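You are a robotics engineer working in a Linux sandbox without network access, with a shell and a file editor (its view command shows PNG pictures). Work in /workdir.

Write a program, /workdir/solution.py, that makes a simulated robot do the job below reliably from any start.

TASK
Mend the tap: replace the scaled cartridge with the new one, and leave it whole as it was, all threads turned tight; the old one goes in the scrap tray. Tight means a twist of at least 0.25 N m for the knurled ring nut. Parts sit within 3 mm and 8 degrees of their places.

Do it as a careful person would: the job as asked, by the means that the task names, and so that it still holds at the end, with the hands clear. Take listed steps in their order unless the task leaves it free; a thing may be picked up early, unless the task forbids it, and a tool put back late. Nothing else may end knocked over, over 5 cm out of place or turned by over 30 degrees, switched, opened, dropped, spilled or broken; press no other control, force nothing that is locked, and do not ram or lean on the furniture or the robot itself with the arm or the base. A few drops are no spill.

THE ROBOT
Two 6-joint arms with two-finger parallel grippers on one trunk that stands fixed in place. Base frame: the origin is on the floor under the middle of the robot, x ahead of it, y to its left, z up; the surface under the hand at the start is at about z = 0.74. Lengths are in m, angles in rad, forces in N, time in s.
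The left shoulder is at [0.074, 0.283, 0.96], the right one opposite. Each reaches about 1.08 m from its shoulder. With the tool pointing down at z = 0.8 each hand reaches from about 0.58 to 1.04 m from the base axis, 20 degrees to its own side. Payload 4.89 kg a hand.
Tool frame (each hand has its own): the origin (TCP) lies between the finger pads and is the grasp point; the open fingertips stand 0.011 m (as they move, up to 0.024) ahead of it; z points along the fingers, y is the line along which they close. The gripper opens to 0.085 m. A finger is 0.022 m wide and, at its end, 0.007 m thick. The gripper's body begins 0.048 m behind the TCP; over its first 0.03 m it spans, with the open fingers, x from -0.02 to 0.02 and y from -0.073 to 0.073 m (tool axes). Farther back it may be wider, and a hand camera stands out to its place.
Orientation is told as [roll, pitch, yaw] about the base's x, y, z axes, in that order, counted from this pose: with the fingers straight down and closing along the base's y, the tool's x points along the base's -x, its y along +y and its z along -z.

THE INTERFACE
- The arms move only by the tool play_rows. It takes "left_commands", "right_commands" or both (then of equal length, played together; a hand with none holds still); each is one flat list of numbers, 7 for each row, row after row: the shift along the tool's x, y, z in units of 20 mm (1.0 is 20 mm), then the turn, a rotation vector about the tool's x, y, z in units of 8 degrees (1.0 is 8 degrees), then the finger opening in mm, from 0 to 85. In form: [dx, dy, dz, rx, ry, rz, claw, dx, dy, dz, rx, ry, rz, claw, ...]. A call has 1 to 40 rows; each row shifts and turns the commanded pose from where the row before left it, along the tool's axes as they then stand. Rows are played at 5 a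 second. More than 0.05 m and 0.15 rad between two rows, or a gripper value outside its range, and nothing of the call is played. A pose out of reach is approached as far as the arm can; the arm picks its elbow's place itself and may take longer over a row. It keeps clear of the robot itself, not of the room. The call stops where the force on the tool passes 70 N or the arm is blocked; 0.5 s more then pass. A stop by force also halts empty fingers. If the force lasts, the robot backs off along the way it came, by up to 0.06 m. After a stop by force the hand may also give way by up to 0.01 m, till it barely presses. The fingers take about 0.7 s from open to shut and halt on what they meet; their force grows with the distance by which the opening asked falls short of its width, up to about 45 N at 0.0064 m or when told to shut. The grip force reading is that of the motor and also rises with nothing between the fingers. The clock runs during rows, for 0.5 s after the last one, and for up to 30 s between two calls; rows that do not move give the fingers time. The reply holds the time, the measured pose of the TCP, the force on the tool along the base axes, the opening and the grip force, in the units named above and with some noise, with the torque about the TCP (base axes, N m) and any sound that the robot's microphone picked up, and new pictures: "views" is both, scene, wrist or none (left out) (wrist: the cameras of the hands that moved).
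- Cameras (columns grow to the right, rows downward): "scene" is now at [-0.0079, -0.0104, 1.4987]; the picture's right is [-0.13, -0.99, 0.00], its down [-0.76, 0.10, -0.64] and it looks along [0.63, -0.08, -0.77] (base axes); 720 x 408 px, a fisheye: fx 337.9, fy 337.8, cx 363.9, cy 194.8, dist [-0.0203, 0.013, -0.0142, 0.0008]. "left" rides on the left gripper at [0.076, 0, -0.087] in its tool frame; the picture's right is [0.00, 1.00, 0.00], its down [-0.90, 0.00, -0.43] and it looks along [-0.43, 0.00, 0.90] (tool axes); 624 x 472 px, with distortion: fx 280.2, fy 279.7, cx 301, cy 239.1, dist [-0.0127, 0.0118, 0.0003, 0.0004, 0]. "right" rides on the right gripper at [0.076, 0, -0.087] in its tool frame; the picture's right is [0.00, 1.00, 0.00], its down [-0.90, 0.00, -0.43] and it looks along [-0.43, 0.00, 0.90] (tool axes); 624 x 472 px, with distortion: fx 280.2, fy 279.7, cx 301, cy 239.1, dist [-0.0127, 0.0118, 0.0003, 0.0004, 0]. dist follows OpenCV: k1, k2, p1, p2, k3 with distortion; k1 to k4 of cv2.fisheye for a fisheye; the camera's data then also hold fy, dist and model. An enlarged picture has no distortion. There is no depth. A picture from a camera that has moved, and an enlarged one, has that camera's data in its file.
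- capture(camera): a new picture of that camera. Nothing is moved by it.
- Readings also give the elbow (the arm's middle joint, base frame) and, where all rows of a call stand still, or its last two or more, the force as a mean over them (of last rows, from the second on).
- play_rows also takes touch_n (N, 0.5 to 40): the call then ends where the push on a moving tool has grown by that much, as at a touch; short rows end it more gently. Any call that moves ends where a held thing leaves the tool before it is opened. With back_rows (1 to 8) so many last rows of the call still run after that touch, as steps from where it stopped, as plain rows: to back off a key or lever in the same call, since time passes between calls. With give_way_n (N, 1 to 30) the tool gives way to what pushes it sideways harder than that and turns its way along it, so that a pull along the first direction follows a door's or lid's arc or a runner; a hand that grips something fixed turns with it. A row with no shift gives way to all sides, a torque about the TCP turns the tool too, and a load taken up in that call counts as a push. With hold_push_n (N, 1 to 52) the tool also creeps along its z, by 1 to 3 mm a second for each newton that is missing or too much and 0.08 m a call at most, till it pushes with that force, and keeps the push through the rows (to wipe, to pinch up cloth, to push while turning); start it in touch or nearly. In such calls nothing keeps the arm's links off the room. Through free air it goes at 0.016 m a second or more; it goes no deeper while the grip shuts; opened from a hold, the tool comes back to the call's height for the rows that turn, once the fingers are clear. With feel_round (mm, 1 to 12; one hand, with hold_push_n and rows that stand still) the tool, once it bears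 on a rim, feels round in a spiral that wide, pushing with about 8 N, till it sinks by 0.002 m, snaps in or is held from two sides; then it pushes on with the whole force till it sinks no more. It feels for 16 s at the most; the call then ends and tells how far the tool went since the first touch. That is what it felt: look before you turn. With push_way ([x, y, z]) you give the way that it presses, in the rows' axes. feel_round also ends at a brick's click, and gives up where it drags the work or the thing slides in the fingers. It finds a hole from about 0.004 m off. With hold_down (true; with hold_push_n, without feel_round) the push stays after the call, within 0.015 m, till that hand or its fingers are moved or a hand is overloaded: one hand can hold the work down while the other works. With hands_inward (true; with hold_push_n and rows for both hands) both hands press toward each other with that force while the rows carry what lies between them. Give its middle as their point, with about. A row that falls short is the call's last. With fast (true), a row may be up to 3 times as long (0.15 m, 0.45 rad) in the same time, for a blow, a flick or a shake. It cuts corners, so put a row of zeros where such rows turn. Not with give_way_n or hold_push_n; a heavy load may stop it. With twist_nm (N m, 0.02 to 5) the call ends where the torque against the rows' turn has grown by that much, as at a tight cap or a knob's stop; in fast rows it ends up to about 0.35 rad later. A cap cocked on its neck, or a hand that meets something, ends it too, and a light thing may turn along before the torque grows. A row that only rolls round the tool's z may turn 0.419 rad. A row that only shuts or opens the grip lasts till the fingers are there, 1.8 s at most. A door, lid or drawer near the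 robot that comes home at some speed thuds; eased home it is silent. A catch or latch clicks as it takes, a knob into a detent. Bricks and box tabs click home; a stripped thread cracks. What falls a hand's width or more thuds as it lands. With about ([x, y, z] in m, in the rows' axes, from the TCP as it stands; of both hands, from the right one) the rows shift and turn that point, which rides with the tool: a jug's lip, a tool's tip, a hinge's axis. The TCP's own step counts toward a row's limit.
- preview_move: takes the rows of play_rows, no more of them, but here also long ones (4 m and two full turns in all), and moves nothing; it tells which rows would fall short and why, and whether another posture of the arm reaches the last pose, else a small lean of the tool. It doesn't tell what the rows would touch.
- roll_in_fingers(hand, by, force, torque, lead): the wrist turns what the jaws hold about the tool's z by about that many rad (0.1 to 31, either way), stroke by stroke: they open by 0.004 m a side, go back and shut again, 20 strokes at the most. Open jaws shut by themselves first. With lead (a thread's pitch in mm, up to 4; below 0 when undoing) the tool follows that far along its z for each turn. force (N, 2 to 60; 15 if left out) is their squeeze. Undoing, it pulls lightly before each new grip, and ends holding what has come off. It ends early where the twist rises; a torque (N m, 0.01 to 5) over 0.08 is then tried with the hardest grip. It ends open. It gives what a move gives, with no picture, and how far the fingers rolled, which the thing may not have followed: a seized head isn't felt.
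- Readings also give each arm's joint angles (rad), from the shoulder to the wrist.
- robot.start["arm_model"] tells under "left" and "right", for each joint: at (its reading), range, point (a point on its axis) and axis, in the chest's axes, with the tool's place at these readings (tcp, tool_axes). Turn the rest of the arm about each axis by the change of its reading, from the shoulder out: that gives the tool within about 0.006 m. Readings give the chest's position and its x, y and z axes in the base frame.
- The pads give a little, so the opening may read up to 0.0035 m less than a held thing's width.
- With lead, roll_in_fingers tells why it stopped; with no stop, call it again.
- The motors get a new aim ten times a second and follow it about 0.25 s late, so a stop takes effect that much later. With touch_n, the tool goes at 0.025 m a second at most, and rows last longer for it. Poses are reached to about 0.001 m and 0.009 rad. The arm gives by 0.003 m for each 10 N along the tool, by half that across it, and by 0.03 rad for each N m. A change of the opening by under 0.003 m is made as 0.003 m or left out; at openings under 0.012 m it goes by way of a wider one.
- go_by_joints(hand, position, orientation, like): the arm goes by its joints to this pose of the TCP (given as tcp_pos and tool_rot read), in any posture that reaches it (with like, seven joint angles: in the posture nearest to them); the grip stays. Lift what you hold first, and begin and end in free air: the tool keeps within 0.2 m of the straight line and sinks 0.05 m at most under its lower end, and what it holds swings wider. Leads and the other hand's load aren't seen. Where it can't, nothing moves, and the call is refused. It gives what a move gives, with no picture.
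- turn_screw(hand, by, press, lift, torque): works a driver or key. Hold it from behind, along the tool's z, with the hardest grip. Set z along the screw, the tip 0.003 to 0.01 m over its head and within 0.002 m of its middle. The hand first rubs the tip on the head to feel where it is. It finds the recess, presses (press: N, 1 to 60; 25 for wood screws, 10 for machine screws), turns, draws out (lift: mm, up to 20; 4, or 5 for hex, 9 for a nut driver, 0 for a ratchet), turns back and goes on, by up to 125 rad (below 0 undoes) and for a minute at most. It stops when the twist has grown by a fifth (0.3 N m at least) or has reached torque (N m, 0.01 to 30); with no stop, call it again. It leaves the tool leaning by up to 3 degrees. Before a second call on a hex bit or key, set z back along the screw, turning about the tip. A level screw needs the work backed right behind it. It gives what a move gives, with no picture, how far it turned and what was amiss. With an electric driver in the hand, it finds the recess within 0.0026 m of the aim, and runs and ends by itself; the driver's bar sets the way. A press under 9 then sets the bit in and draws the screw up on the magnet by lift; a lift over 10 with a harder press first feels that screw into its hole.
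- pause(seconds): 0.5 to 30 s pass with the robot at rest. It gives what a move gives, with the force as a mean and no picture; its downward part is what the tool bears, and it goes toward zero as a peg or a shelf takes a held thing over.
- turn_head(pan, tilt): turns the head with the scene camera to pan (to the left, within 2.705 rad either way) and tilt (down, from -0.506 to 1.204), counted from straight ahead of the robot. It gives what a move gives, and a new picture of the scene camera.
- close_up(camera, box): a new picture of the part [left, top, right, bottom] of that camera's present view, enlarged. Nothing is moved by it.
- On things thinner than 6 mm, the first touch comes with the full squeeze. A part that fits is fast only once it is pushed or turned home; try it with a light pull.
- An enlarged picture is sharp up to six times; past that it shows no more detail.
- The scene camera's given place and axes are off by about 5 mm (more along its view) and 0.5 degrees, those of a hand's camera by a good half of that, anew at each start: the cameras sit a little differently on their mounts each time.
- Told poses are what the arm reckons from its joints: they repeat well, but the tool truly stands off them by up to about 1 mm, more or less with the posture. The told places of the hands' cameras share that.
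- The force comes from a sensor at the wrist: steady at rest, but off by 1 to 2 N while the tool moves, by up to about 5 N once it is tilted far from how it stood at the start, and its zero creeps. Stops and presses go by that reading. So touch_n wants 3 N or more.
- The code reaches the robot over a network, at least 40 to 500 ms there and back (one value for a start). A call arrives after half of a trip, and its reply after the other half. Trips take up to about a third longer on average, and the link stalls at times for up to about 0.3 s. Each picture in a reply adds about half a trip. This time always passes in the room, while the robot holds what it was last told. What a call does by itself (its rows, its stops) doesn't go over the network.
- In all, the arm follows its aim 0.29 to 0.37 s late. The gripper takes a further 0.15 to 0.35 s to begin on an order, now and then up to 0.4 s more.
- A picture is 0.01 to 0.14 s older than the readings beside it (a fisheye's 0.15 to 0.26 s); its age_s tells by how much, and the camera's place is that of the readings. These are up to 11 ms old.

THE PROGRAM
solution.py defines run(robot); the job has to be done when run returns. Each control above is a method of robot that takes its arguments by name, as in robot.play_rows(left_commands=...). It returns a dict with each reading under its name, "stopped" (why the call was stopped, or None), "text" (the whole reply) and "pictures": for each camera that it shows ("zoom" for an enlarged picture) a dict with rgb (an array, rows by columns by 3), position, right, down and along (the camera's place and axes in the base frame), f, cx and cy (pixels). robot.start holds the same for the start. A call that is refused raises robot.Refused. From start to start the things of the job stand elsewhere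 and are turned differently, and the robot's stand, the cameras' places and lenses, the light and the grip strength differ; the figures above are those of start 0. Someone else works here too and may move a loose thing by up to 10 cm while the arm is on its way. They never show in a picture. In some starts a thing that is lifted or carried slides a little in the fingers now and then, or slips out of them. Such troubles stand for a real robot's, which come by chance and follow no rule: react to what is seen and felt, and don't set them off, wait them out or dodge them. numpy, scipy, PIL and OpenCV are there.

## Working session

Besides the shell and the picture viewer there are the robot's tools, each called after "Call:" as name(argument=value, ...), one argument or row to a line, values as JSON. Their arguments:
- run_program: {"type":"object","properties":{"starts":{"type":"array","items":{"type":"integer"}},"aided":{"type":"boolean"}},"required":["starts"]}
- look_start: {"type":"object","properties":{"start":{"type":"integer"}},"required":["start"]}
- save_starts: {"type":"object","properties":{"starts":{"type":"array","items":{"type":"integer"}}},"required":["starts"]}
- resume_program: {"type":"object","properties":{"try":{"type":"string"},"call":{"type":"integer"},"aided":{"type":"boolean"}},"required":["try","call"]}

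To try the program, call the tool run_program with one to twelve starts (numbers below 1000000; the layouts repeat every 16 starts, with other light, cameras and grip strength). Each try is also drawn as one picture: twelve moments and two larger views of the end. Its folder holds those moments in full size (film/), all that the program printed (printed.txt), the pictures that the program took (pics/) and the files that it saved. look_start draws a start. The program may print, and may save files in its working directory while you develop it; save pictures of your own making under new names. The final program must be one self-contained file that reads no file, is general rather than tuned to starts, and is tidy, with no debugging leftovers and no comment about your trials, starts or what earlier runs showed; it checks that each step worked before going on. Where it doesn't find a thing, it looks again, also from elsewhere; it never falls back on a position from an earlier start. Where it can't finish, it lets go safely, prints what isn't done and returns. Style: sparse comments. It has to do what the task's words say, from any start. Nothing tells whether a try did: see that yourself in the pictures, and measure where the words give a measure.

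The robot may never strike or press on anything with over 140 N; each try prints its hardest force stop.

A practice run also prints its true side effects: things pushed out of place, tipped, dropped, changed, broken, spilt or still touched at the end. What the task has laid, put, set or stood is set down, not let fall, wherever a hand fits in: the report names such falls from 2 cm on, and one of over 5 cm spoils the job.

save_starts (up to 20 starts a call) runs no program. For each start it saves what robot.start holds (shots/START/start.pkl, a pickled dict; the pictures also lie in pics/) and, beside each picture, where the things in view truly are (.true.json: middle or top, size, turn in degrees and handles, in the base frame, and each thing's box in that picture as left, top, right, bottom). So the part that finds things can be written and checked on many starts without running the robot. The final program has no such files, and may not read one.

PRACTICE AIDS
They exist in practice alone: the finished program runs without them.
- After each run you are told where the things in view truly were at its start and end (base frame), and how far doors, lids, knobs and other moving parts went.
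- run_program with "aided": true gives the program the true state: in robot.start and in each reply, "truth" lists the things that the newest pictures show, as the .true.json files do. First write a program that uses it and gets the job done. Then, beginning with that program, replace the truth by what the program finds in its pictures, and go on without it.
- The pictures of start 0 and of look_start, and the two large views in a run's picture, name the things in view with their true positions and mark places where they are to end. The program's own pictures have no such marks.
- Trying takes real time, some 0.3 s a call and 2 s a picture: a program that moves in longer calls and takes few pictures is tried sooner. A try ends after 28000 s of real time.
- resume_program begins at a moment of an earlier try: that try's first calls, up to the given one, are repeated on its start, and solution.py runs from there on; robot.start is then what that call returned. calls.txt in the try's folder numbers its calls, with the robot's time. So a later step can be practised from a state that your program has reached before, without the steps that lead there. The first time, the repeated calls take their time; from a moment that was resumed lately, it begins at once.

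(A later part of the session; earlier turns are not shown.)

```bash
cd /workdir && cat dev/src/1_geometry.py dev/src/2_vision.py
```

```text
"""Replaces the cartridge of a mixer tap: lever, dome, ring nut and cartridge come off, and go back in reverse order."""
import copy
from contextlib import suppress
from functools import lru_cache
from itertools import product, repeat

import cv2
import numpy as np
from scipy import ndimage
from scipy.spatial import cKDTree
from scipy.spatial.distance import cdist
from scipy.spatial.transform import Rotation

MM = 0.001
DEG = np.pi / 180
UP = np.array([0.0, 0.0, 1.0])
TABLE = 0.74
norm = np.linalg.norm


class Setback(Exception):
    """A step did not work out."""


# Geometry

def turn(x=0.0, y=0.0, z=0.0):
    return cv2.Rodrigues(np.array([x, y, z], float))[0]


def wrap(angle):
    return (angle + np.pi) % (2 * np.pi) - np.pi


def heading(way):
    return np.arctan2(way[1], way[0])


def fan(limit, step):
    """Angles to both sides of zero, the smallest first; limit and step in degrees."""
    return np.array([a * DEG for a in sorted(range(-limit, limit + 1, step), key=abs) if a > -180])


class Pose:
    def __init__(self, p=(0, 0, 0), R=np.eye(3)):
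        self.p, self.R = np.array(p, float), R

    def __mul__(self, other):
        return Pose(self(other.p), self.R @ other.R)

    def __call__(self, points):
        return np.asarray(points) @ self.R.T + self.p

    def __add__(self, shift):
        return Pose(self.p + shift, self.R)

    def screwed(self, rise=0.0, angle=0.0):
        return self * Pose(rise * UP, turn(z=angle))

    @property
    def inv(self):
        return Pose(-self.p @ self.R, self.R.T)

    @property
    def rotvec(self):
        return Rotation.from_matrix(self.R).as_rotvec()

    @property
    def tilt(self):
        return np.arccos(np.clip(self.R[2, 2], -1, 1))

    @property
    def lean(self):
        side = np.array([-self.R[1, 2], self.R[0, 2], 0])
        return side / (norm(side) + 1e-12) * self.tilt

    @property
    def yaw(self):
        return np.arctan2(self.R[1, 0] - self.R[0, 1], self.R[0, 0] + self.R[1, 1])


def standing(place, z, yaw):
    return Pose([place[0], place[1], z], turn(z=yaw))


class Shape:
    """A solid of tubes and boxes, given in mm, and the edges by which it shows in a picture."""

    def __init__(self, tubes=(), boxes=(), rims=(), walls=(), lines=(), step=2.0):
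        self.tubes = np.reshape(tubes, (-1, 4)) * MM
        self.boxes = np.reshape([np.hstack(box) for box in boxes], (-1, 7)) * ([MM] * 3 + [MM / 2] * 3 + [DEG])
        self.walls, self.step = np.reshape(walls, (-1, 3)) * MM, step * MM
        edges = [self.line(*np.multiply(ends, MM)) for corners in lines for ends in zip(corners, corners[1:])]
        for r, z, *middle in rims:
            a = np.linspace(0, 2 * np.pi, max(16, int(2 * np.pi * r / step)), endpoint=False)
            out = np.c_[np.cos(a), np.sin(a), 0 * a]
            edges.append(np.c_[(r * out + [*(middle or (0, 0)), z]) * MM, np.cross(UP, out)])
        self.edges = np.vstack(edges)

    def line(self, a, b):
        n = max(2, int(norm(b - a) / self.step))
        return np.c_[a + np.outer((np.arange(n) + 0.5) / n, b - a), np.tile((b - a) / norm(b - a), (n, 1))]

    @property
    def points(self):
        return self.edges[::5, :3]

    def topped(self, other, z):
        both = copy.copy(self)
        both.tubes = np.vstack([self.tubes, other.tubes * [0, 1, 1, 1] + [0, 0, z, z]])
        both.boxes = np.vstack([self.boxes, other.boxes + [0, 0, z, 0, 0, 0, 0]])
        both.walls = np.vstack([self.walls, other.walls + [0, z, z]])
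        edges = np.vstack([self.edges, other.edges + [0, 0, z, 0, 0, 0]])
        both.edges = edges[both.distance(edges[:, :3]) > -MM]
        return both

    def beyond(self, P):
        """For each tube and box, how far the points lie beyond its faces."""
        x, y, z = np.moveaxis(P, -1, 0).astype(np.float32, order='C')
        r = np.sqrt(x * x + y * y)
        for r0, r1, z0, z1 in self.tubes.tolist():
            yield np.array([np.maximum((r0 or -1) - r, r - r1), np.maximum(z0 - z, z - z1)])
        for x0, y0, z0, dx, dy, dz, slope in np.float32(self.boxes):
            c, s, u, w = np.cos(slope), np.sin(slope), x - x0, z - z0
            yield np.array([abs(c * u + s * w) - dx, abs(y - y0) - dy, abs(c * w - s * u) - dz])

    def distance(self, P):
        return np.min([norm(np.maximum(g, 0), axis=0) + np.minimum(g.max(0), 0) for g in self.beyond(P)], 0)

    def hides(self, P, eye):
        rays = (eye - P) / norm(eye - P, axis=1)[:, None]
        reach = np.arange(1, 30) ** 1.3 * self.step / 2
        return np.min([g.max(0) for g in self.beyond(P + reach[:, None, None] * rays)], (0, 1)) < -0.2 * self.step

    def outline(self, pose, eye, most=2000):
        """Points on the edges that show from the eye, and the edges' directions there."""
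        eye, edges = pose.inv(eye), [self.edges]
        for (r, z0, z1), side in product(self.walls, (-1, 1)):
            if norm(eye[:2]) > 1.3 * r:
                out = r * turn(z=heading(eye) + side * np.arccos(r / norm(eye[:2])))[:, 0]
                edges.append(self.line(out + z0 * UP, out + z1 * UP))
        edges = np.vstack(edges)
        P, T = np.hsplit(edges[::len(edges) // most + 1], 2)
        seen = ~self.hides(P, eye) & (norm(np.cross(T, eye - P), axis=1) > 0.3 * norm(eye - P, axis=1))
        return pose(P[seen]), T[seen] @ pose.R.T


def rectangle(x0, x1, y, z):
    return [(x0, y, z), (x1, y, z), (x1, -y, z), (x0, -y, z), (x0, y, z)]


def mirrored(*lines):
    return [[(x, side * y, z) for x, y, z in line] for line in lines for side in (-1, 1)]


def pan(x, y, z, corner):
    boxes, lines = [((0, 0, 2), (2 * x, 2 * y, 4), 0)], []
    for s in (-1, 1):
        boxes += [((s * (x - 1), 0, z / 2), (2, 2 * y, z), 0), ((0, s * (y - 1), z / 2), (2 * x, 2, z), 0)]
        lines += [[(s * x, corner - y, z), (s * x, y - corner, z)], [(corner - x, s * y, z), (x - corner, s * y, z)]]
    return Shape(boxes=boxes, lines=lines, step=4)


# Each shape stands on its origin; x runs along the spout, the lever's arm or the cartridge's lug.
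TAP = Shape(
    tubes=[(0, 32, 25, 29), (0, 27.5, 25, 100), (18, 27.5, 100, 112), (18, 21, 112, 125)],
    boxes=[((10, 0, 12.5), (150, 160, 25), 0), ((65, 0, 83), (92, 28, 16), 8)],
    rims=[(32, 27), (27.5, 112)], walls=[(27.5, 30, 112)],
    lines=[rectangle(-65, 85, 80, 25), rectangle(-65, 85, 80, 0)], step=3)
HUB_TUBES = [(0, 23.5, 1, 21), (0, 21.8, 0, 23), (0, 13, 23, 25.6)]
HUB_RIMS = [(22.4, 0), (23.4, 1.2), (23.5, 21.4), (21.7, 23.4)]
HUB = Shape(tubes=HUB_TUBES, rims=HUB_RIMS, walls=[(23.6, 1, 21)])
LEVER = Shape(
    tubes=HUB_TUBES, boxes=[((53, 0, 23.7), (67, 20.6, 6), 8)],
    rims=HUB_RIMS + 3 * [(2.52, 26.6, 5.3, 4.03), (2.52, 26.6, 5.3, -4.03)], walls=[(23.6, 1, 21)],
    lines=[rectangle(-4.8, 4.8, 4.8, 0)]
    + mirrored(*[[(23, 10.1, z), (x, 10.1, z + 8.8), (x, 0, z + 8.8)] for x, z in ((86.4, 16.3), (84.6, 21.9))]))
DOME = Shape(
    tubes=[(25.5, 27.5, 0, 29), (23.5, 26, 29, 32), (20, 24, 32, 34.5), (13.4, 21, 34.5, 36.5)],
    rims=[(27.5, 0), (25.5, 0), (27.5, 29.1), (13.5, 37.1)], walls=[(27.5, 0, 29)])
NUT = Shape(
    tubes=[(21.2, 24, 0, 24), (12.8, 23, 22, 25.4)],
    rims=[(24.1, 0.4), (21.8, 0), (24.3, 24), (22.9, 25.6), (12.8, 25.6), (12.8, 21.7)], walls=[(24.4, 1, 24)])
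CARTRIDGE = Shape(
    tubes=[(0, 17.5, 0, 36.4), (0, 12.3, 36, 45.6)], boxes=[((0, 0, 55), (8.6, 8.6, 18), 0), ((19, 0, 26), (3, 6.8, 16), 0)],
    rims=[(17.3, 0.7), (16.9, 36.4), (12.5, 36.4), (12.5, 45.2)], walls=[(17.5, 1, 36), (12.5, 37, 45)],
    lines=[rectangle(-4.3, 4.3, 4.3, 63.6), rectangle(-4.5, 4.5, 4.5, 46)]
    + mirrored([(4.4, 4.4, 46), (4.4, 4.4, 64)], [(-4.4, 4.4, 46), (-4.4, 4.4, 64)], [(17.3, 3.4, 18), (17.3, 3.4, 34)],
               [(20.3, 0, 34), (20.3, 3.4, 34), (20.3, 3.4, 18), (20.3, 0, 18)]), step=1.5)
DISH = pan(55, 55, 11, 10)
TRAY = pan(70, 60, 27, 12)
LEAFLET = Shape(
    boxes=[((0, 0, 1), (194, 420, 2), 0), ((18, 0, 133), (8, 420, 305), 30.2), ((-38, 0, 70), (90, 256, 140), 0)],
    lines=mirrored([(96, 210, 2), (-97, 210, 2), (-97, 0, 2)], [(96, 210, 2), (-57, 210, 265), (-57, 0, 265)]), step=10)
FINGERS = Shape(
    boxes=[((0, 0, 63), (40, 146, 30), 0)],
    lines=mirrored([(11, 42.8, -8), (11, 42.8, 24)], [(-8, 42.8, -11), (8, 42.8, -11)], [(-11, 44, -8), (-11, 44, 25)],
                   [(-9.5, 43.8, -10.2), (-9.5, 48.8, -10.2)]), step=1)


# Pictures

CELL = 0.005
GRID = np.stack(np.meshgrid(np.arange(0.25, 1.3, CELL), np.arange(-0.8, 0.8, CELL), TABLE, indexing='ij'), -1)[:, :, 0]
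WORK_AREA = (abs(GRID[..., 0] - 0.78) < 0.26) & (abs(GRID[..., 1]) < 0.52)


def lookup(plan, P):
    i, j = np.moveaxis(np.rint((P[..., :2] - GRID[0, 0, :2]) / CELL).astype(int), -1, 0)
    return plan[np.clip(i, 0, plan.shape[0] - 1), np.clip(j, 0, plan.shape[1] - 1)]


def peaks(plan, least, apart, most):
    places = []
    while plan.max() > least and len(places) < most:
        places.append(GRID.reshape(-1, 3)[plan.argmax()])
        plan = plan * (norm(GRID - places[-1], axis=2) > apart)
    return places


class View:
    """An undistorted picture, its camera and its edges."""

    def __init__(self, picture, correction=Pose()):
        self.rgb = np.ascontiguousarray(picture['rgb'])
        self.f, self.middle = float(picture['f']), np.array([picture['cx'], picture['cy']])
        axes = Rotation.from_matrix(np.c_[picture['right'], picture['down'], picture['along']]).as_matrix()
        self.camera = Pose(picture['position'], axes) * correction
        self.size = np.array(self.rgb.shape[1::-1])
        smooth = cv2.GaussianBlur(self.rgb.astype(np.float32), (0, 0), 1.0)
        gx, gy = (cv2.Sobel(smooth, -1, *d, scale=1 / 8) for d in ((1, 0), (0, 1)))
        a, b = (gx * gx - gy * gy).mean(2), (2 * gx * gy).mean(2)
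        slope, angle = np.hypot(a, b) ** 0.5, np.arctan2(b, a) / 2
        grain = max(0.35, np.percentile(slope, 30))
        dx, dy = ((100 * slope * g(angle)).astype(np.int16) for g in (np.cos, np.sin))
        v, u = np.nonzero(cv2.Canny(dx, dy, 250 * grain, 450 * grain, L2gradient=True))
        self.angle = angle[v, u]
        normal = np.c_[np.cos(self.angle), np.sin(self.angle)]
        before, here, after = (ndimage.map_coordinates(slope, (np.c_[u, v] + k * normal).T[::-1], order=1)
                               for k in (-1, 0, 1))
        peak = np.clip((after - before) / (2 * np.maximum(2 * here - before - after, 1e-3)), -1, 1)
        self.edges = np.c_[u, v] + peak[:, None] * normal
        self.strength = here / (here + 0.22 * np.sqrt(smooth[v, u].mean(1) + 10))
        self.tree = cKDTree(self.key(self.edges, self.angle))

    @staticmethod
    def key(uv, angle):
        return np.c_[uv, 2.5 * np.cos(2 * angle), 2.5 * np.sin(2 * angle)]

    def project(self, P):
        Q = self.camera.inv(P)
        return self.middle + self.f * Q[..., :2] / np.maximum(Q[..., 2:], 1e-3)

    def shows(self, P):
        uv = self.project(P)
        return ((uv > 2) & (uv < self.size - 3)).all(-1)

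    def plan(self, image, height=0.0):
        """The image as it falls on the grid, at a height over the table."""
        uv = self.project(GRID + height * UP).astype(np.float32)
        return cv2.remap(image.astype(np.float32), uv, None, cv2.INTER_LINEAR)

    @property
    def tint(self):
        """The colour of each pixel against that of the table, whatever its brightness."""
        tint = np.log(cv2.blur(self.rgb, (3, 3)) + np.float32(8))
        tint -= tint.mean(2, keepdims=True)
        return tint - np.median(self.plan(tint)[WORK_AREA & self.shows(GRID)], 0)

    def edge_distance(self, keep):
        u, v = np.clip(np.rint(self.edges[keep]), 0, self.size - 1).astype(int).T
        empty = np.ones(self.rgb.shape[:2], np.uint8)
        empty[v, u] = 0
        return cv2.distanceTransform(empty, cv2.DIST_L2, 3)

    def normals(self, P, T):
        along = self.project(P + T * MM) - self.project(P)
        return np.arctan2(along[:, 0], -along[:, 1])

    def rays(self, uv):
        return np.c_[(uv - self.middle) / self.f, np.ones(len(uv))] @ self.camera.R.T

    def ignore(self, shape, pose, z):
        """Strikes out the edges of a known thing, and all that lie where it hides the height z."""
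        eye, rays = self.camera.p, self.rays(self.edges)
        P, T = shape.outline(pose, eye)
        d, i = cKDTree(self.project(P)).query(self.edges)
        own = (d < 0.005 * self.f / norm(P - eye, axis=1)[i]) & (np.cos(self.angle - self.normals(P, T)[i]) ** 2 > 0.97)
        self.strength[own | shape.hides(pose.inv(eye + rays * (z - eye[2]) / rays[:, 2:]), pose.inv(eye))] = 0

    def match(self, P, T, slack):
        """For each model point: the way across its edge, the miss along that way, and the quality of the match."""
        angle, depth = self.normals(P, T), self.camera.inv(P)[:, 2]
        d, i = self.tree.query(self.key(self.project(P), angle), k=4)
        quality = self.strength[i] * np.exp(-0.5 * d ** 2 / ((slack * self.f / depth) ** 2 + 0.7)[:, None])
        quality *= np.cos(self.angle[i] - angle[:, None]) ** 16
        rays = self.rays(self.edges[i[np.arange(len(P)), quality.argmax(1)]])
        across = np.cross(P - self.camera.p, T)
        across /= norm(across, axis=1)[:, None] + 1e-12
        return across, (rays * across).sum(1) * depth, quality.max(1)

    @lru_cache(12)
    def nearness(self, blur):
        """For each of twelve directions, how near each pixel is to an edge that runs that way."""
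        maps = np.zeros((12, *self.rgb.shape[:2]), np.uint8)
        for k, least in product(range(12), (0.3, 0.65)):
            keep = (np.cos(2 * self.angle - k * np.pi / 6) > np.cos(30 * DEG)) & (self.strength > least)
            maps[k] += np.uint8(127 / (1 + np.minimum(self.edge_distance(keep) / blur, 9) ** 3))
        return maps

    def sweep(self, shape, pose, shifts, step):
        P, T = shape.outline(pose, self.camera.p, 200)
        bins = np.rint(self.normals(P, T) * 12 / np.pi).astype(int) % 12
        *across, depth = np.float32(self.camera.inv(P).T)[:, None] + np.float32(shifts @ self.camera.R).T[..., None]
        u, v = (np.clip(a * (self.f / depth) + float(c + 0.5), 0, int(n - 1)).astype(np.int32)
                for a, c, n in zip(across, self.middle, self.size))
        blur = 1.5 ** round(np.log(max(1.3, 0.8 * step * self.f / norm(pose.p - self.camera.p))) / np.log(1.5))
        return self.nearness(blur)[bins, v, u].mean(1)


def settle(views, shape, pose, spread, slack=1.5 * MM, axes=np.eye(3)):
    """Draws a pose onto the edges; gives the score and the pose. spread: how far it may shift and turn on each axis."""
    spread, moved = np.array(spread, float), np.zeros(6)
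    for k, width in enumerate(np.geomspace(slack, 0.2 * MM, 9)):
        if k % 4 == 0:
            outlines = [(view, *shape.outline(pose, view.camera.p)) for view in views]
            outlines = [(view, pose.inv(P)[view.shows(P)], (T @ pose.R)[view.shows(P)]) for view, P, T in outlines]
        if any(min(len(Q), len(view.edges)) < 30 for view, Q, _ in outlines):
            return 0.0, pose
        P = np.vstack([pose(Q) for _, Q, _ in outlines])
        matches = [view.match(pose(Q), T @ pose.R.T, width) for view, Q, T in outlines]
        across, miss, quality = map(np.concatenate, zip(*matches))
        J = np.c_[across @ axes, np.cross(P - pose.p, across) @ axes] * spread
        weighted = J.T * quality / (0.6 * MM) ** 2
        change = np.linalg.solve(weighted @ J + np.eye(6), weighted @ miss - moved)
        moved += change
        change *= spread
        pose = Pose(pose.p + axes @ change[:3], turn(*axes @ change[3:]) @ pose.R)
    return quality.mean(), pose


def search(views, shape, guesses, extent, step, spread, axes=np.eye(3), keep=4):
    """The best fit near any of the guessed poses. extent: how far to look along each axis."""
    grid = np.meshgrid(*[np.arange(-round(e / step), round(e / step) + 1) * step for e in extent])
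    shifts = np.reshape(grid, (3, -1)).T @ axes.T
    tries = []
    for guess in guesses:
        scores = sum(view.sweep(shape, guess, shifts, step) for view in views)
        for _ in range(2):
            shift = shifts[scores.argmax()]
            tries.append((scores.max(), guess + shift))
            scores[norm(shifts - shift, axis=1) < 1.5 * step] = 0
    tries.sort(key=lambda t: -t[0])
    return best(settle(views, shape, pose, spread, step, axes) for _, pose in tries[:keep])


def best(fits):
    return max(fits, key=lambda fit: fit[0], default=(0.0, None))


def cheapest(options):
    """Of pairs of a cost and a choice, the best few choices that are possible at all."""
    return [choice for cost, choice in sorted(options, key=lambda option: option[0])[:25] if cost < np.inf]
```

```bash
cd /workdir && cat dev/src/3_arm.py dev/src/4_bench.py
```

```text
# Arms. A hand's pose has its origin at the TCP, z toward the wrist and the camera on the side of -x.

FLIP = np.array([-1.0, 1.0, -1.0])
CAMERA = Pose([-0.076, 0, 0.087], np.diag(FLIP) @ turn(y=-25.5 * DEG) @ turn(z=90 * DEG))
OPEN = 0.085


def fingertip(opening):
    """How far the fingertips stand ahead of the TCP."""
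    return np.sqrt(0.0575 ** 2 - (0.037 - (OPEN - opening) / 2) ** 2) - 0.033


def hand_spheres(opening):
    y, z = opening / 2 / MM, -fingertip(opening) / MM
    finger = [(-7, y + 4, z + 4, 4), (7, y + 4, z + 4, 4), (-6, y + 6, z + 18, 6), (6, y + 6, z + 18, 6),
              (0, y + 11, z + 42, 13), (0, 32 + y / 2, 55, 20), (0, 38, 85, 24)]
    body = [(0, 0, 80, 32), (0, 0, 115, 40), (0, 0, 155, 42), (0, 0, 195, 44), (-50, 0, 125, 24), (-82, 0, 99, 33)]
    return np.vstack([finger, np.multiply(finger, [1, -1, 1, 1]), body]) * MM


class Arm:
    def __init__(self, robot, name):
        self.robot, self.name, self.side = robot, name, 1 if name == 'left' else -1
        self.base = np.array([0.06, 0.42 * self.side, 0.96])
        self.rest = Pose([0.69, 0.41 * self.side, 1.2], turn(z=-65 * DEG * self.side) @ turn(y=-15 * DEG))
        lens = robot.start['pictures'][name]
        self.f, self.middle, self.size = lens['f'], np.array([lens['cx'], lens['cy']]), lens['rgb'].shape[1::-1]
        self.correction, self.snapped = Pose(), False
        self.read(robot.start)
        self.aim, self.claw = self.pose, OPEN
        self.load = self.held = self.mate = None

    def read(self, reply):
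        R = Rotation.from_euler('xyz', reply[self.name + '_tool_rot']).as_matrix()
        self.pose = Pose(reply[self.name + '_tcp_pos'], R)
        self.push, self.twist = reply[self.name + '_wrist_force'][2], reply[self.name + '_moment'][2]
        self.opening = reply[self.name + '_opening']
        self.snapped |= 'snap' in str(reply.get('heard'))
        if reply.get('stopped'):  # a stop ends the push of both hands
            self.aim = self.pose

    def posture(self, pose):
        """The arm's plane (out, left, up), the axis of the second wrist joint and the roll of the last one."""
        reach = pose(0.242 * UP) - self.base
        plane = turn(z=heading(reach) + self.side * np.arcsin(min(1, 0.134 / norm(reach[:2])))).T
        x, y, _ = plane[1] @ pose.R
        return plane, pose.R @ [y, -x, 0], np.arctan2(x, y)

    def links(self, pose):
        """The arm as spheres (x, y, z, radius), or None where the pose is out of reach."""
        (_, left, _), axis, roll = self.posture(pose)
        wrist, inward = pose(0.242 * UP), -0.134 * self.side * left
        end = wrist - 0.1 * axis / norm(axis) - inward
        span = norm(end - self.base)
        if not 0.2 < span < 0.811 or abs(roll) > 2.95 or norm(axis) < 0.35:
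            return None
        way, along = (end - self.base) / span, (span ** 2 + 0.425 ** 2 - 0.392 ** 2) / (2 * span)
        elbow = self.base + along * way + np.sqrt(0.425 ** 2 - along ** 2) * np.cross(way, left)
        runs = ((self.base + inward, elbow + inward, 9, 0.052), (elbow + inward, elbow, 3, 0.068),
                (elbow, end, 9, 0.043), (end, end + inward, 3, 0.06), (wrist, wrist, 1, 0.06))
        return np.vstack([np.linspace([*a, radius], [*b, radius], n) for a, b, n, radius in runs])

    def reaches(self, pose):
        return self.links(pose) is not None

    def spheres(self, pose, opening=None):
        links = self.links(pose)
        if links is None:
            return None
        hand = hand_spheres(self.opening if self.load else self.claw if opening is None else opening)
        if self.load:
            hand = np.vstack([hand, np.pad(self.held(self.load.shape.points[::2]), ((0, 0), (0, 1)))])
        return np.vstack([links, np.c_[pose(hand[:, :3]), hand[:, 3]]])

    def line(self, a, b, step):
        """Poses on the straight way from a to b, turning the way round that the wrist allows."""
        ends = []
        for pose in (a, b):
            plane, _, roll = self.posture(pose)
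            wound = heading(plane[0]) + roll
            ends.append(np.r_[pose.p, pose.lean[:2], wound + wrap(pose.yaw - wound)])
        change = ends[1] - ends[0]
        n = int(max(norm(change[:3]) / step, (norm(change[3:5]) + abs(change[5])) / 0.145)) + 1
        return [Pose(v[:3], turn(*v[3:5]) @ turn(z=v[5])) for v in np.linspace(*ends, n + 1)[1:]]

    def play(self, poses, **options):
        """Plays the poses as rows; tells whether a touch or twist that was asked for ended them."""
        while poses:
            rows, done = [], 40
            for pose in poses[:done]:
                step, self.aim = self.aim.inv * pose, pose
                rows += [*step.p * FLIP / 0.02, *step.rotvec * FLIP / (8 * DEG), self.claw / MM]
            reply = self.robot.play_rows(**{self.name + '_commands': np.round(rows, 6).tolist()}, **options)
            self.read(reply)
            self.mate.read(reply)
            stopped = reply['stopped']
            if 'hold_push_n' in options:
                self.aim = self.pose
            if self.load and self.opening < self.claw + 1.2 * MM:
                part, self.load = self.load, None
                part.pose = standing(self.pose(self.held.p), TABLE, 0)
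                raise Setback(f'the {part.name} slipped out of the fingers')
            if stopped and 'left the tool' in stopped:  # also said of a thing that the fingertips only pressed on
                done = np.argmin([norm(pose(CAMERA.p) - self.pose(CAMERA.p)) for pose in poses[:done]])
            elif stopped and ('asked' in stopped or 'feel_round' in options):
                return True
            elif stopped:
                raise Setback(f'the {self.name} arm was stopped: {stopped}')
            poses = poses[done:]
        return False

    def glide(self, goal, step=0.02, **options):
        return self.play(self.line(self.aim, goal, step), **options)

    def follow(self, poses):
        """Moves through free air and makes sure of arriving."""
        goal = poses[-1]
        self.play(poses)
        for tolerance in (0.6 * MM, 2 * MM, 3 * MM):
            miss = goal.inv * self.pose
            if norm(miss.p) < tolerance and norm(miss.rotvec) < 0.005 + 10 * tolerance:
                return
            if abs(self.push) > 15:
                break
            self.aim = self.pose if norm(miss.rotvec) > 0.008 else Pose(self.pose.p, self.aim.R)
            self.glide(goal)
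        self.aim = self.pose
        raise Setback(f'the {self.name} arm fell short of its goal')

    def roll(self, angle, rise=0.0, step=0.41, **options):
        shares = np.linspace(0, 1, int(abs(angle) / step) + 2)[1:]
        return self.play([self.aim.screwed(k * rise, k * angle) for k in shares], **options)

    def press(self, force, lowest):
        """Presses down with the force, or until the TCP is that low."""
        for _ in range(4):
            if self.push < force - 3 and self.pose.p[2] > lowest:
                self.glide(self.aim + (self.push - force) / 2300 * UP, 0.0025)

    def ease(self):
        self.glide(self.aim + (self.pose.p[2] - self.aim.p[2]) * UP, 0.01)

    def grip(self, opening):
        self.claw = min(opening, OPEN)
        self.play([self.aim])

    def look(self, points, margin):
        """An enlarged picture that holds the points, with a margin round them."""
        Q = (self.pose * CAMERA).inv(points)
        depth = np.maximum(Q[:, 2:], 0.03)
        low, high = ((Q[:, :2] - margin) / depth).min(0), ((Q[:, :2] + margin) / depth).max(0)
        low = np.clip(self.middle + self.f * low, 0, np.subtract(self.size, 100))
        high = np.clip(self.middle + self.f * high, low + 100, self.size)
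        reply = self.robot.close_up(camera=self.name, box=[int(v) for v in (*low, *high)])
        return View(reply['pictures']['zoom'], self.correction)

    def calibrate(self):
        """Finds how the camera sits on its mount from where it sees the open fingers."""
        view = self.look(self.pose(FINGERS.points), 0.015)
        hand = Pose(self.pose.p, (view.camera * CAMERA.inv).R)
        score, seen = search([view], FINGERS, [hand], (0.008, 0.008, 0.012), MM,
                             [0.005] * 3 + [0.001, 0.001, 0.005], view.camera.R)
        if score > 0.4:
            self.correction = view.camera.inv * hand * seen.inv * view.camera
        return score > 0.4


# The bench: what stands where, and how the arms get about

ON_TABLE = (0.01, 0.01, 0.0001, 0.005, 0.005, 0.1)
LOOSE = (0.005, 0.005, 0.005, 0.1, 0.1, 0.1)
WOOD, RED, BLUE = (0.25, 0.04, -0.29), (0.5, -0.23, -0.27), (-0.35, -0.05, 0.4)
OVER_TAP = TABLE + 0.203
CRUISE = TABLE + np.array([0.13, 0.205, 0.24, 0.32, 0.42])
CLUTTER = 0.13  # the height allowed for things of unknown shape


class Thing:
    def __init__(self, name, shape):
        self.name, self.shape, self.pose = name, shape, None

    def distance(self, P):
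        return self.shape.distance(self.pose.inv(P))


class Part(Thing):
    """Measures in mm. seat: the height of its foot when fitted; hold: that of the TCP over its foot."""

    def __init__(self, name, shape, width, height, seat, hold):
        super().__init__(name, shape)
        self.width, self.height, self.seat, self.hold = np.multiply([width, height, seat, hold], MM)
        self.keyed = shape in (LEVER, CARTRIDGE)
        self.middle = min(self.height / 2, 0.025) * UP

    def resting(self, place, level, R, middle):
        """Its pose when it lies that way round on a level, with this middle over the place."""
        return Pose([*(place - R @ middle)[:2], level - (self.shape.edges[:, :3] @ R[2]).min()], R)

    def attitudes(self):
        """The ways round in which it can come to rest."""
        if self.shape is LEVER:
            sides = [turn(y=9.5 * DEG) @ turn(x=a * DEG) for a in (-90, 90)]
            return [turn(z=a) @ R for R in (np.eye(3), turn(y=183 * DEG), *sides) for a in fan(180, 8)]
        if self.shape is CARTRIDGE:
            sides = [turn(y=90 * DEG) @ turn(z=a * DEG) for a in (150, 180, 210)]
            return [turn(z=a) @ R for R in (np.eye(3), *sides) for a in fan(180, 10)]
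        return [np.eye(3), turn(y=np.pi)] + [turn(z=a) @ turn(y=90 * DEG) for a in fan(180, 10)]


class Bench:
    def __init__(self, robot):
        self.robot, self.mishaps = robot, (Setback, robot.Refused)
        self.arms = left, right = Arm(robot, 'left'), Arm(robot, 'right')
        left.mate, right.mate = right, left
        self.tap, self.tray = Thing('tap', TAP), Thing('scrap tray', TRAY)
        self.dish, self.leaflet = Thing('dish', DISH), Thing('leaflet', LEAFLET)
        self.lever = Part('lever', LEVER, 47.5, 26.5, 150, 23.2)
        self.dome = Part('dome', DOME, 55, 36.8, 112, 25.3)
        self.nut = Part('ring nut', NUT, 48.3, 25.4, 114.5, 24.5)
        self.old = Part('old cartridge', CARTRIDGE, 35, 64, 100, 50)
        self.new = Part('new cartridge', CARTRIDGE, 35, 64, 100, 47.5)
        self.parts = [self.lever, self.dome, self.nut, self.old, self.new]
        self.restack([self.old, self.nut, self.dome, self.lever])
        self.history, self.step_start = [], 0  # all overviews, and the one that the present step began with
        self.close_views, self.failed_grips, self.tap_seen_by = [], [], None
        self.from_clutter = np.zeros(GRID.shape[:2])

    def restack(self, parts):
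        self.stack, self.tap.shape = parts, TAP
        for part in parts:
            self.tap.shape = self.tap.shape.topped(part.shape, part.seat)

    def seat(self, part):
        return self.tap.pose.screwed(part.seat)

    def on_tap(self, part):
        return norm((part.pose.p - self.tap.pose.p)[:2]) < 0.025

    def level(self, place):
        """The height of what a loose part rests on at that place."""
        floors = (self.tap, 0.025), (self.dish, 0.004), (self.tray, 0.004)
        return TABLE + max(height * (thing.distance([[*place[:2], TABLE]])[0] < MM) for thing, height in floors)

    def obstacles(self, but=None):
        away = [but, *self.stack, *[arm.load for arm in self.arms]]
        return [t for t in (self.tap, self.tray, self.dish, self.leaflet, *self.parts) if t.pose and t not in away]

    # Getting about

    def gaps(self, arm, poses, openings=repeat(None), rolls=(0,)):
        """For each pose, how far each bit of the arm stays from everything else; -1 where it is out of reach.

        The other arm counts once for each of the rolls of its hand."""
        bodies = list(map(arm.spheres, poses, openings))
        reached = [body is not None for body in bodies]
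        if not any(reached):
            return -np.ones((len(poses), 1))
        P, radius = np.split(np.array([body for body in bodies if body is not None]), [3], -1)
        distances = [thing.distance(P) for thing in self.obstacles()] + [P[..., 2] - TABLE]
        distances.append(np.hypot(lookup(self.from_clutter, P), np.maximum(P[..., 2] - TABLE - CLUTTER, 0)))
        for roll in rolls:
            other = arm.mate.spheres(arm.mate.aim.screwed(angle=roll))
            if other is not None:
                distances.append((cdist(P.reshape(-1, 3), other[:, :3]) - other[:, 3]).min(1).reshape(P.shape[:2]))
        gaps = -np.ones((len(poses), P.shape[1]))
        gaps[reached] = np.min(distances, 0) - radius[..., 0]
        return gaps

    @staticmethod
    def cramp(gaps, least=0.0):
        """How tight a squeeze each pose is; infinite where it does not fit."""
        squeeze = (np.maximum(1 - gaps / 0.04, 0) ** 3).sum(1) + 20 * (gaps.min(1) < 0)
        return np.where(gaps.min(1) > least, squeeze, np.inf)

    def route(self, arm, goal):
        """The poses along the best way to the goal, or None if no way is clear."""
        step = 0.03 if arm.load else 0.045
        least = min(0.0, max(-0.02, self.gaps(arm, [arm.aim]).min() - MM))
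        leave, arrive = ([[]] + [[pose + (z - pose.p[2]) * UP] for z in CRUISE if z > pose.p[2] + 0.01]
                         for pose in (arm.aim, goal))
        lowest, way = np.inf, None
        for first, last in product(leave, arrive):
            stops = [arm.aim, *first, *last, goal]
            rows, checked = ([pose for a, b in zip(stops, stops[1:]) for pose in arm.line(a, b, length)]
                             for length in (step, 0.015))
            if len(rows) < lowest:
                cost = len(rows) + 4 * self.cramp(self.gaps(arm, checked), least).sum()
                if cost < lowest:
                    lowest, way = cost, rows
        return way

    def travel(self, arm, *goals):
        """Goes to the first of the goals to which a way is clear."""
        rows = next(filter(None, (self.route(arm, goal) for goal in goals)), None)
        if not rows:
            raise Setback(f'the {arm.name} arm finds no clear way')
        arm.follow(rows)

    def withdraw(self, arm):
        if norm(arm.aim.p - arm.rest.p) > 2 * MM:
            self.travel(arm, arm.rest)
            if not arm.load:
                arm.grip(OPEN)
< truncated lines 306-329 >
....shows(place))

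    @staticmethod
    def by_hands(views, shape, guesses, extent=0.036):
        """The pose as the hands' cameras see it, which is truer than from the head; else the first guess."""
        score, pose = best(search([view], shape, guesses, (extent, extent, 0), 0.003, ON_TABLE) for view in views[1:])
        pose = pose if score > 0.25 else guesses[0]
        return standing(pose.p, pose.p[2], pose.yaw)

    def find(self, thing, *signs):
        views = self.history[-1]
        score, pose = self.by_colour(views, thing.shape, *signs)
        for arm in self.arms:
            if score < 0.25:
                self.visit(arm, standing((0.6, 0.15 * arm.side), 1.25, 0))
                score, pose = self.by_colour([arm.look(arm.pose(FINGERS.points), 1.0)], thing.shape, *signs)
        if score < 0.25:
            raise Setback(f'the {thing.name} is nowhere to be seen')
        thing.pose = self.by_hands(views, thing.shape, [pose])

    def unmoved(self, thing):
        if not thing.pose:
            return False
        score, pose = best(search([view], thing.shape, [thing.pose], (0.018, 0.018, 0), 0.003, ON_TABLE)
                           for view in self.history[-1][1:])
        return score > 0.25 and norm(pose.p - thing.pose.p) < 0.008 and abs(wrap(pose.yaw - thing.pose.yaw)) < 3 * DEG

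    def survey(self):
        views = self.overview()
        if not self.unmoved(self.tap):
            self.tap_seen_by = None
            self.find(self.tap, WOOD, 0.15, 0.025, fan(180, 8))
        if not self.unmoved(self.tray):
            self.find(self.tray, RED, 0.13, 0.015, fan(90, 9))
        if not self.new.pose:
            self.find(self.new, BLUE, 0.035, 0.03, fan(180, 90), TABLE + 0.004)
        if not self.unmoved(self.dish):
            guesses = [standing((self.dish.pose or self.new.pose).p, TABLE, a) for a in fan(45, 9)]
            self.dish.pose = self.by_hands(views, DISH, guesses, 0.11 if self.dish.pose else 0.036)
        if not self.unmoved(self.leaflet):
            guesses = [standing((0.5, y), TABLE, a) for y in (-0.3, 0, 0.3) for a in fan(48, 4)]
            score, pose = search(views[:1], LEAFLET, guesses, (0.25, 0.15, 0), 0.008, ON_TABLE, keep=8)
            self.leaflet.pose = self.by_hands(views, LEAFLET, [pose]) if score > 0.35 else None
        self.chart(views)

    def chart(self, views):
        """Maps the bare table, and how far each place is from clutter or the table's edge."""
        bare = np.zeros(GRID.shape[:2], bool)
        for view in views:
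            plain = (norm(view.tint, axis=2) < 0.1) & (view.edge_distance(view.strength > 0.7) > 2)
            bare |= view.plan(plain & (view.rgb.mean(2) > 55)) > 0.9
        known = np.min([thing.distance(GRID + 0.004 * UP) for thing in self.obstacles()], 0)
        patches, _ = ndimage.label(ndimage.binary_opening(bare, iterations=3) | (known < 0.035))
        table = patches == lookup(patches, self.tap.pose.p)
        self.from_clutter = ndimage.distance_transform_edt(~ndimage.binary_opening(~table, iterations=2)) * CELL

    # Looking closely

    def face(self, arm, thing, target, z, yaws):
        """Goes to where the hand's camera sees the target past the fingers; tells whether there is such a place."""
        toward = (arm.base - target) * [1, 1, 0] / norm((arm.base - target)[:2])
        ahead = Pose([0.04 if arm.load else 0, 0, 0])
        for back, rise in ((0, 0), (0.02, 0), (0, 0.05), (0.05, 0.02), (-0.04, 0.02), (0, 0.11), (0.1, 0.06),
                           (0.16, 0.11), (0, 0.2), (0.24, 0.2)):
            poses = [standing(target + back * toward, z + rise, yaw) * ahead for yaw in yaws]
            for pose, gap in zip(poses, self.gaps(arm, poses).min(1)):
                eye = pose(CAMERA.p)
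                x, y, depth = (target - eye) @ pose.R * [1, 1, -1]
                sight = np.linspace(eye, target + 0.03 * (eye - target) / norm(eye - target), 25)
                if (gap > 0.008 and -0.05 < x / depth < 0.85 and abs(y / depth) < 0.5
                        and all(t.distance(sight).min() > 0.005 for t in self.obstacles(thing))
                        and (rows := self.route(arm, pose))):
                    arm.follow(rows)
                    return True
        return False

    def inspect(self, arm, thing, guesses, middle, z, yaw, extent, step, spread):
        """Finds a thing from two sides, the second time with the hand at the given yaw. middle: the point to aim at."""
        self.withdraw(arm.mate)
        views, score, pose = [], 0.0, guesses[0]
        for turns in ((150, -150, 120, -120, 90, -90, 60, -60), (0, 30, -30, 60, -60, 100, -100, 140, -140)):
            if not self.face(arm, thing, pose(middle), z, yaw + np.multiply(turns, DEG)):
                continue
            views.append(arm.look(pose(thing.shape.points), 0.012 + extent[0] * (not views)))
            score, pose = search(views, thing.shape, guesses, extent, step, spread if views[1:] else ON_TABLE)
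            if score < 0.15:
                break
            guesses = [pose] + [guess + (pose(middle) - guess(middle)) for guess in guesses]
            extent, step = (0.003, 0.003, 0.003), 1.5 * MM
        self.close_views = views
        fits = [settle([view], thing.shape, pose, (MM, MM, 1e-5, 0.003, 0.003, 0.02), 0.7 * MM) for view in views]
        if not fits:
            return 0.0, pose
        return min(s for s, _ in fits), pose + (np.mean([p(middle) for _, p in fits], 0) - pose(middle))

    def measure_tap(self, arm):
        top = (self.stack[-1].seat + self.stack[-1].height / 2 if self.stack else 0.115) * UP
        guesses = [self.tap.pose.screwed(angle=a) for a in fan(4, 4)]
        score, pose = self.inspect(arm, self.tap, guesses, top, OVER_TAP, self.tap.pose.yaw,
                                   (0.02, 0.02, 0), 0.002, ON_TABLE)
        if score < 0.2:
            raise Setback('the tap is not as it was last seen')
        self.tap.pose, self.tap_seen_by = standing(pose(top), TABLE, pose.yaw), arm

    def locate(self, arm, part, yaw):
        if part in self.stack:
            self.measure_tap(arm)
            part.pose = self.seat(part)
            return
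        guesses = [part.pose.screwed(angle=a) for a in fan(42 * part.keyed, 7)]
        score, pose = self.inspect(arm, part, guesses, part.middle, self.over(part), yaw, (0.02, 0.02, 0), 0.002, LOOSE)
        if score < (0.2 if pose.tilt < 10 * DEG else 0.15):
            raise Setback(f'the {part.name} is not where it was last seen')
        z = self.level(pose.p) if abs(pose.p[2] - self.level(pose.p)) < 0.0035 else pose.p[2]
        part.pose = pose if pose.tilt > 4 * DEG else standing(pose(part.middle), z, pose.yaw)
        if part is self.new and pose.tilt < 30 * DEG:
            self.find_lug(arm, part, yaw)

    def find_lug(self, arm, part, yaw):
        """Turns the pose of the new cartridge to where its white lug breaks the blue wall."""
        spots = [[turn(z=a * DEG) @ [r, 0, z] for z in (0.027, 0.029, 0.031, 0.033)]
                 for r, a in ((0.0195, -6), (0.0195, 6), (0.0175, -28), (0.0175, 28))]
        for a in (90, -90, 45, -135, None):
            contrasts = []
            for view, pose in product(self.close_views, [part.pose.screwed(angle=b) for b in fan(180, 2)]):
                if abs(heading(pose.inv(view.camera.p))) < 50 * DEG and view.shows(pose(spots)).all():
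                    u, v = view.project(pose(spots)).astype(int).T
                    blue = view.rgb[v, u, 2] > 1.5 * view.rgb[v, u, 0]
                    contrasts.append((blue[:, 2:].mean() - blue[:, :2].mean(), pose))
            contrast, pose = best(contrasts)
            if contrast > 0.7:
                _, pose = best(settle(self.close_views, CARTRIDGE, pose.screwed(angle=b), LOOSE) for b in fan(4, 4))
                part.pose = part.pose.screwed(angle=(part.pose.inv * pose).yaw)
                return
            if a and self.face(arm, part, part.pose(part.middle), self.over(part), yaw + a * DEG + fan(30, 15)):
                self.close_views.append(arm.look(part.pose(part.shape.points), 0.012))
        raise Setback('the lug of the new cartridge does not show')

    def over(self, part):
        return min(part.pose(part.shape.points)[:, 2].max() + 0.055, OVER_TAP + 0.02)

    def glance(self, arm, thing, least=0.18):
        """The thing's pose from a single picture, or None unless it is about where it should be."""
        view = arm.look(thing.pose(thing.shape.points), 0.02)
        score, pose = search([view], thing.shape, [thing.pose], (0.012, 0.012, 0), 0.002, ON_TABLE)
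        return pose if score > least else None

    def change(self, earlier):
        """How much each place on the table differs between an earlier overview and the latest one."""
        plan = 0
        for before, now in zip(earlier, self.history[-1]):
            a, b = (np.log(cv2.GaussianBlur(view.rgb, (0, 0), 1.5) + np.float32(35)) for view in (before, now))
            b -= np.median(b - a, (0, 1))
            excess = np.max([cv2.erode(x, np.ones((3, 3))) - y for x, y in ((a, b), (b, a), (-a, -b), (-b, -a))], 0)
            plan += now.plan(excess.max(2) > 0.12, 0.015)
        return ndimage.gaussian_filter(plan, 0.015 / CELL)

    def likely_places(self, part):
        open_table = np.all([other.distance(GRID + 0.015 * UP) > 0.02 for other in self.obstacles(part)
                             if other in self.parts] + [GRID[..., 0] > 0.45, norm(GRID[..., :2], axis=2) < 1.15], 0)
        ever = self.change(self.history[0]) * open_table
        lately = np.minimum(ever, self.change(self.history[self.step_start]))
        places = [(0.1 - 0.05 * lookup(lately, place), place) for place in peaks(lately, 0.25, 0.06, 4)]
        places += [(0.15, place) for place in peaks(ever, 0.25, 0.06, 5)]
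        places += [(0.08, part.pose.p), (0.2, self.tray.pose.p), (0.2, self.dish.pose.p)]
        places += [(0.2, self.tap.pose(turn(z=a) @ [0.07, 0, 0])) for a in fan(180, 60)]
        if all(other.shape is not part.shape for other in self.stack):
            places.append((-1 if self.on_tap(part) else 0.17, self.tap.pose.p))
        distinct = []
        for _, place in sorted(places, key=lambda entry: entry[0] + 0.4 * norm((entry[1] - part.pose.p)[:2])):
            if all(norm((place - other)[:2]) > 0.035 for other in [self.tap.pose.p, *distinct] if other is not place):
                distinct.append(place)
        return distinct

    def fit_resting(self, views, part, place):
        """The best fit of a loose part that lies flat near a place; at the tap's own place, on top of the tap."""
        guesses = [part.resting(place, self.level(place), R, part.shape.points.mean(0)) for R in part.attitudes()]
        extent, spread = (0.042, 0.042, 0), LOOSE if views[1:] else ON_TABLE
        if place is self.tap.pose.p:
            guesses = [self.seat(part).screwed(0.015, a) for a in fan(180 * part.keyed, 10)]
            extent, spread = (0.009, 0.009, 0.021), LOOSE
        score, pose = search(views, part.shape, guesses, extent, 0.003, spread, keep=16)
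        return best([(score, pose), search(views, part.shape, [pose], [0.0045] * 3, 1.5 * MM, LOOSE)])

    def fit_leaning(self, views, part, middle):
        """The best fit of a part in any attitude: first of its round body, then of its turn about that."""
        guesses = [Pose(middle, turn(z=a) @ turn(y=tilt)) * Pose(-part.middle) for tilt in np.linspace(0, np.pi, 14)
                   for a in np.linspace(0, 2 * np.pi, int(26 * np.sin(tilt)) + 1, endpoint=False)]
        body = HUB if part is self.lever else part.shape
        _, pose = search(views, body, guesses, (0.044, 0.044, 0.016), 0.004, LOOSE, keep=40)
        flipped = pose * Pose(2 * part.middle, turn(x=np.pi))
        guesses = [guess.screwed(angle=a) for guess in (pose, flipped) for a in fan(180 * part.keyed, 6)]
        return search(views, part.shape, guesses, [0.0045] * 3, 1.5 * MM, LOOSE, keep=8)

    def look_for(self, part, place):
        """Looks at a place from three sides; gives the score and the pose of the part's best fit."""
        perched, change = place is self.tap.pose.p, self.change(self.history[0])
        suspected = self.on_tap(part) if perched else lookup(change, place) > 0.6
        height = TABLE + part.seat + part.middle[2] + 0.015 if perched else self.level(place) + 0.026
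        z = OVER_TAP + 0.01 if norm((place - self.tap.pose.p)[:2]) < 0.13 else 0
        views, score, pose = [], 0.0, None
        for arm, a in product(sorted(self.arms, key=lambda arm: norm(arm.base - place)), fan(120, 120)):
            target = np.r_[place[:2], height]
            if views and not a:
                break
            self.withdraw(arm.mate)
            if self.face(arm, part, target, max(z, height + 0.075), heading(place - arm.base) + a + fan(60, 20)):
                views.append(arm.look([target], 0.055 + norm(np.ptp(part.shape.points, axis=0)) / 3))
                for thing in [] if perched else self.obstacles(part):
                    views[-1].ignore(thing.shape, thing.pose, TABLE + 0.035)
                score, pose = self.fit_resting(views, part, place)
                if score < 0.13 and not suspected:
                    break
                if score > 0.2 and not perched:
                    place = pose(part.shape.points).mean(0)
        if score < 0.3 and views[1:] and (suspected or perched):
            score, pose = best([(score, pose), self.fit_leaning(views, part, target)])
        if score < 0.13 or not self.has_room(part, pose):
            return 0.0, pose
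        score *= np.mean([view.shows(pose(part.shape.points)) for view in views]) * (1 if views[1:] else 0.7)
        return score * (1 if perched or lookup(change, pose(part.middle)) > 0.6 else 0.6), pose

    def has_room(self, part, pose):
        P, others = pose(part.shape.points), self.obstacles(part)[1:]
        twin = any(norm(p.pose(p.middle) - pose(part.middle)) < 0.025 for p in others if p in self.parts)
        return not twin and np.min([P[:, 2] - TABLE] + [thing.distance(P) for thing in others]) > -0.006

    def seek(self, part):
        """Finds a part that has been moved or has fallen, whichever way round it lies."""
        fits = []
        for place in self.likely_places(part):
            fits.append(self.look_for(part, place))
            if best(fits)[0] > 0.275 - 0.008 * len(fits):
                break
        if best(fits)[0] < 0.16:
            raise Setback(f'the {part.name} is lost')
        part.pose = best(fits)[1]
        self.chart(self.history[-1])

    def keep_track(self, handled):
        """Looks the table over, and finds anew the loose parts that somebody else has moved."""
        self.survey()
        change = self.change(self.history[self.step_start])
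        for part in self.obstacles(handled):
            if part in self.parts and lookup(change, part.pose(part.middle)) > 1.4:
                self.seek(part)
```

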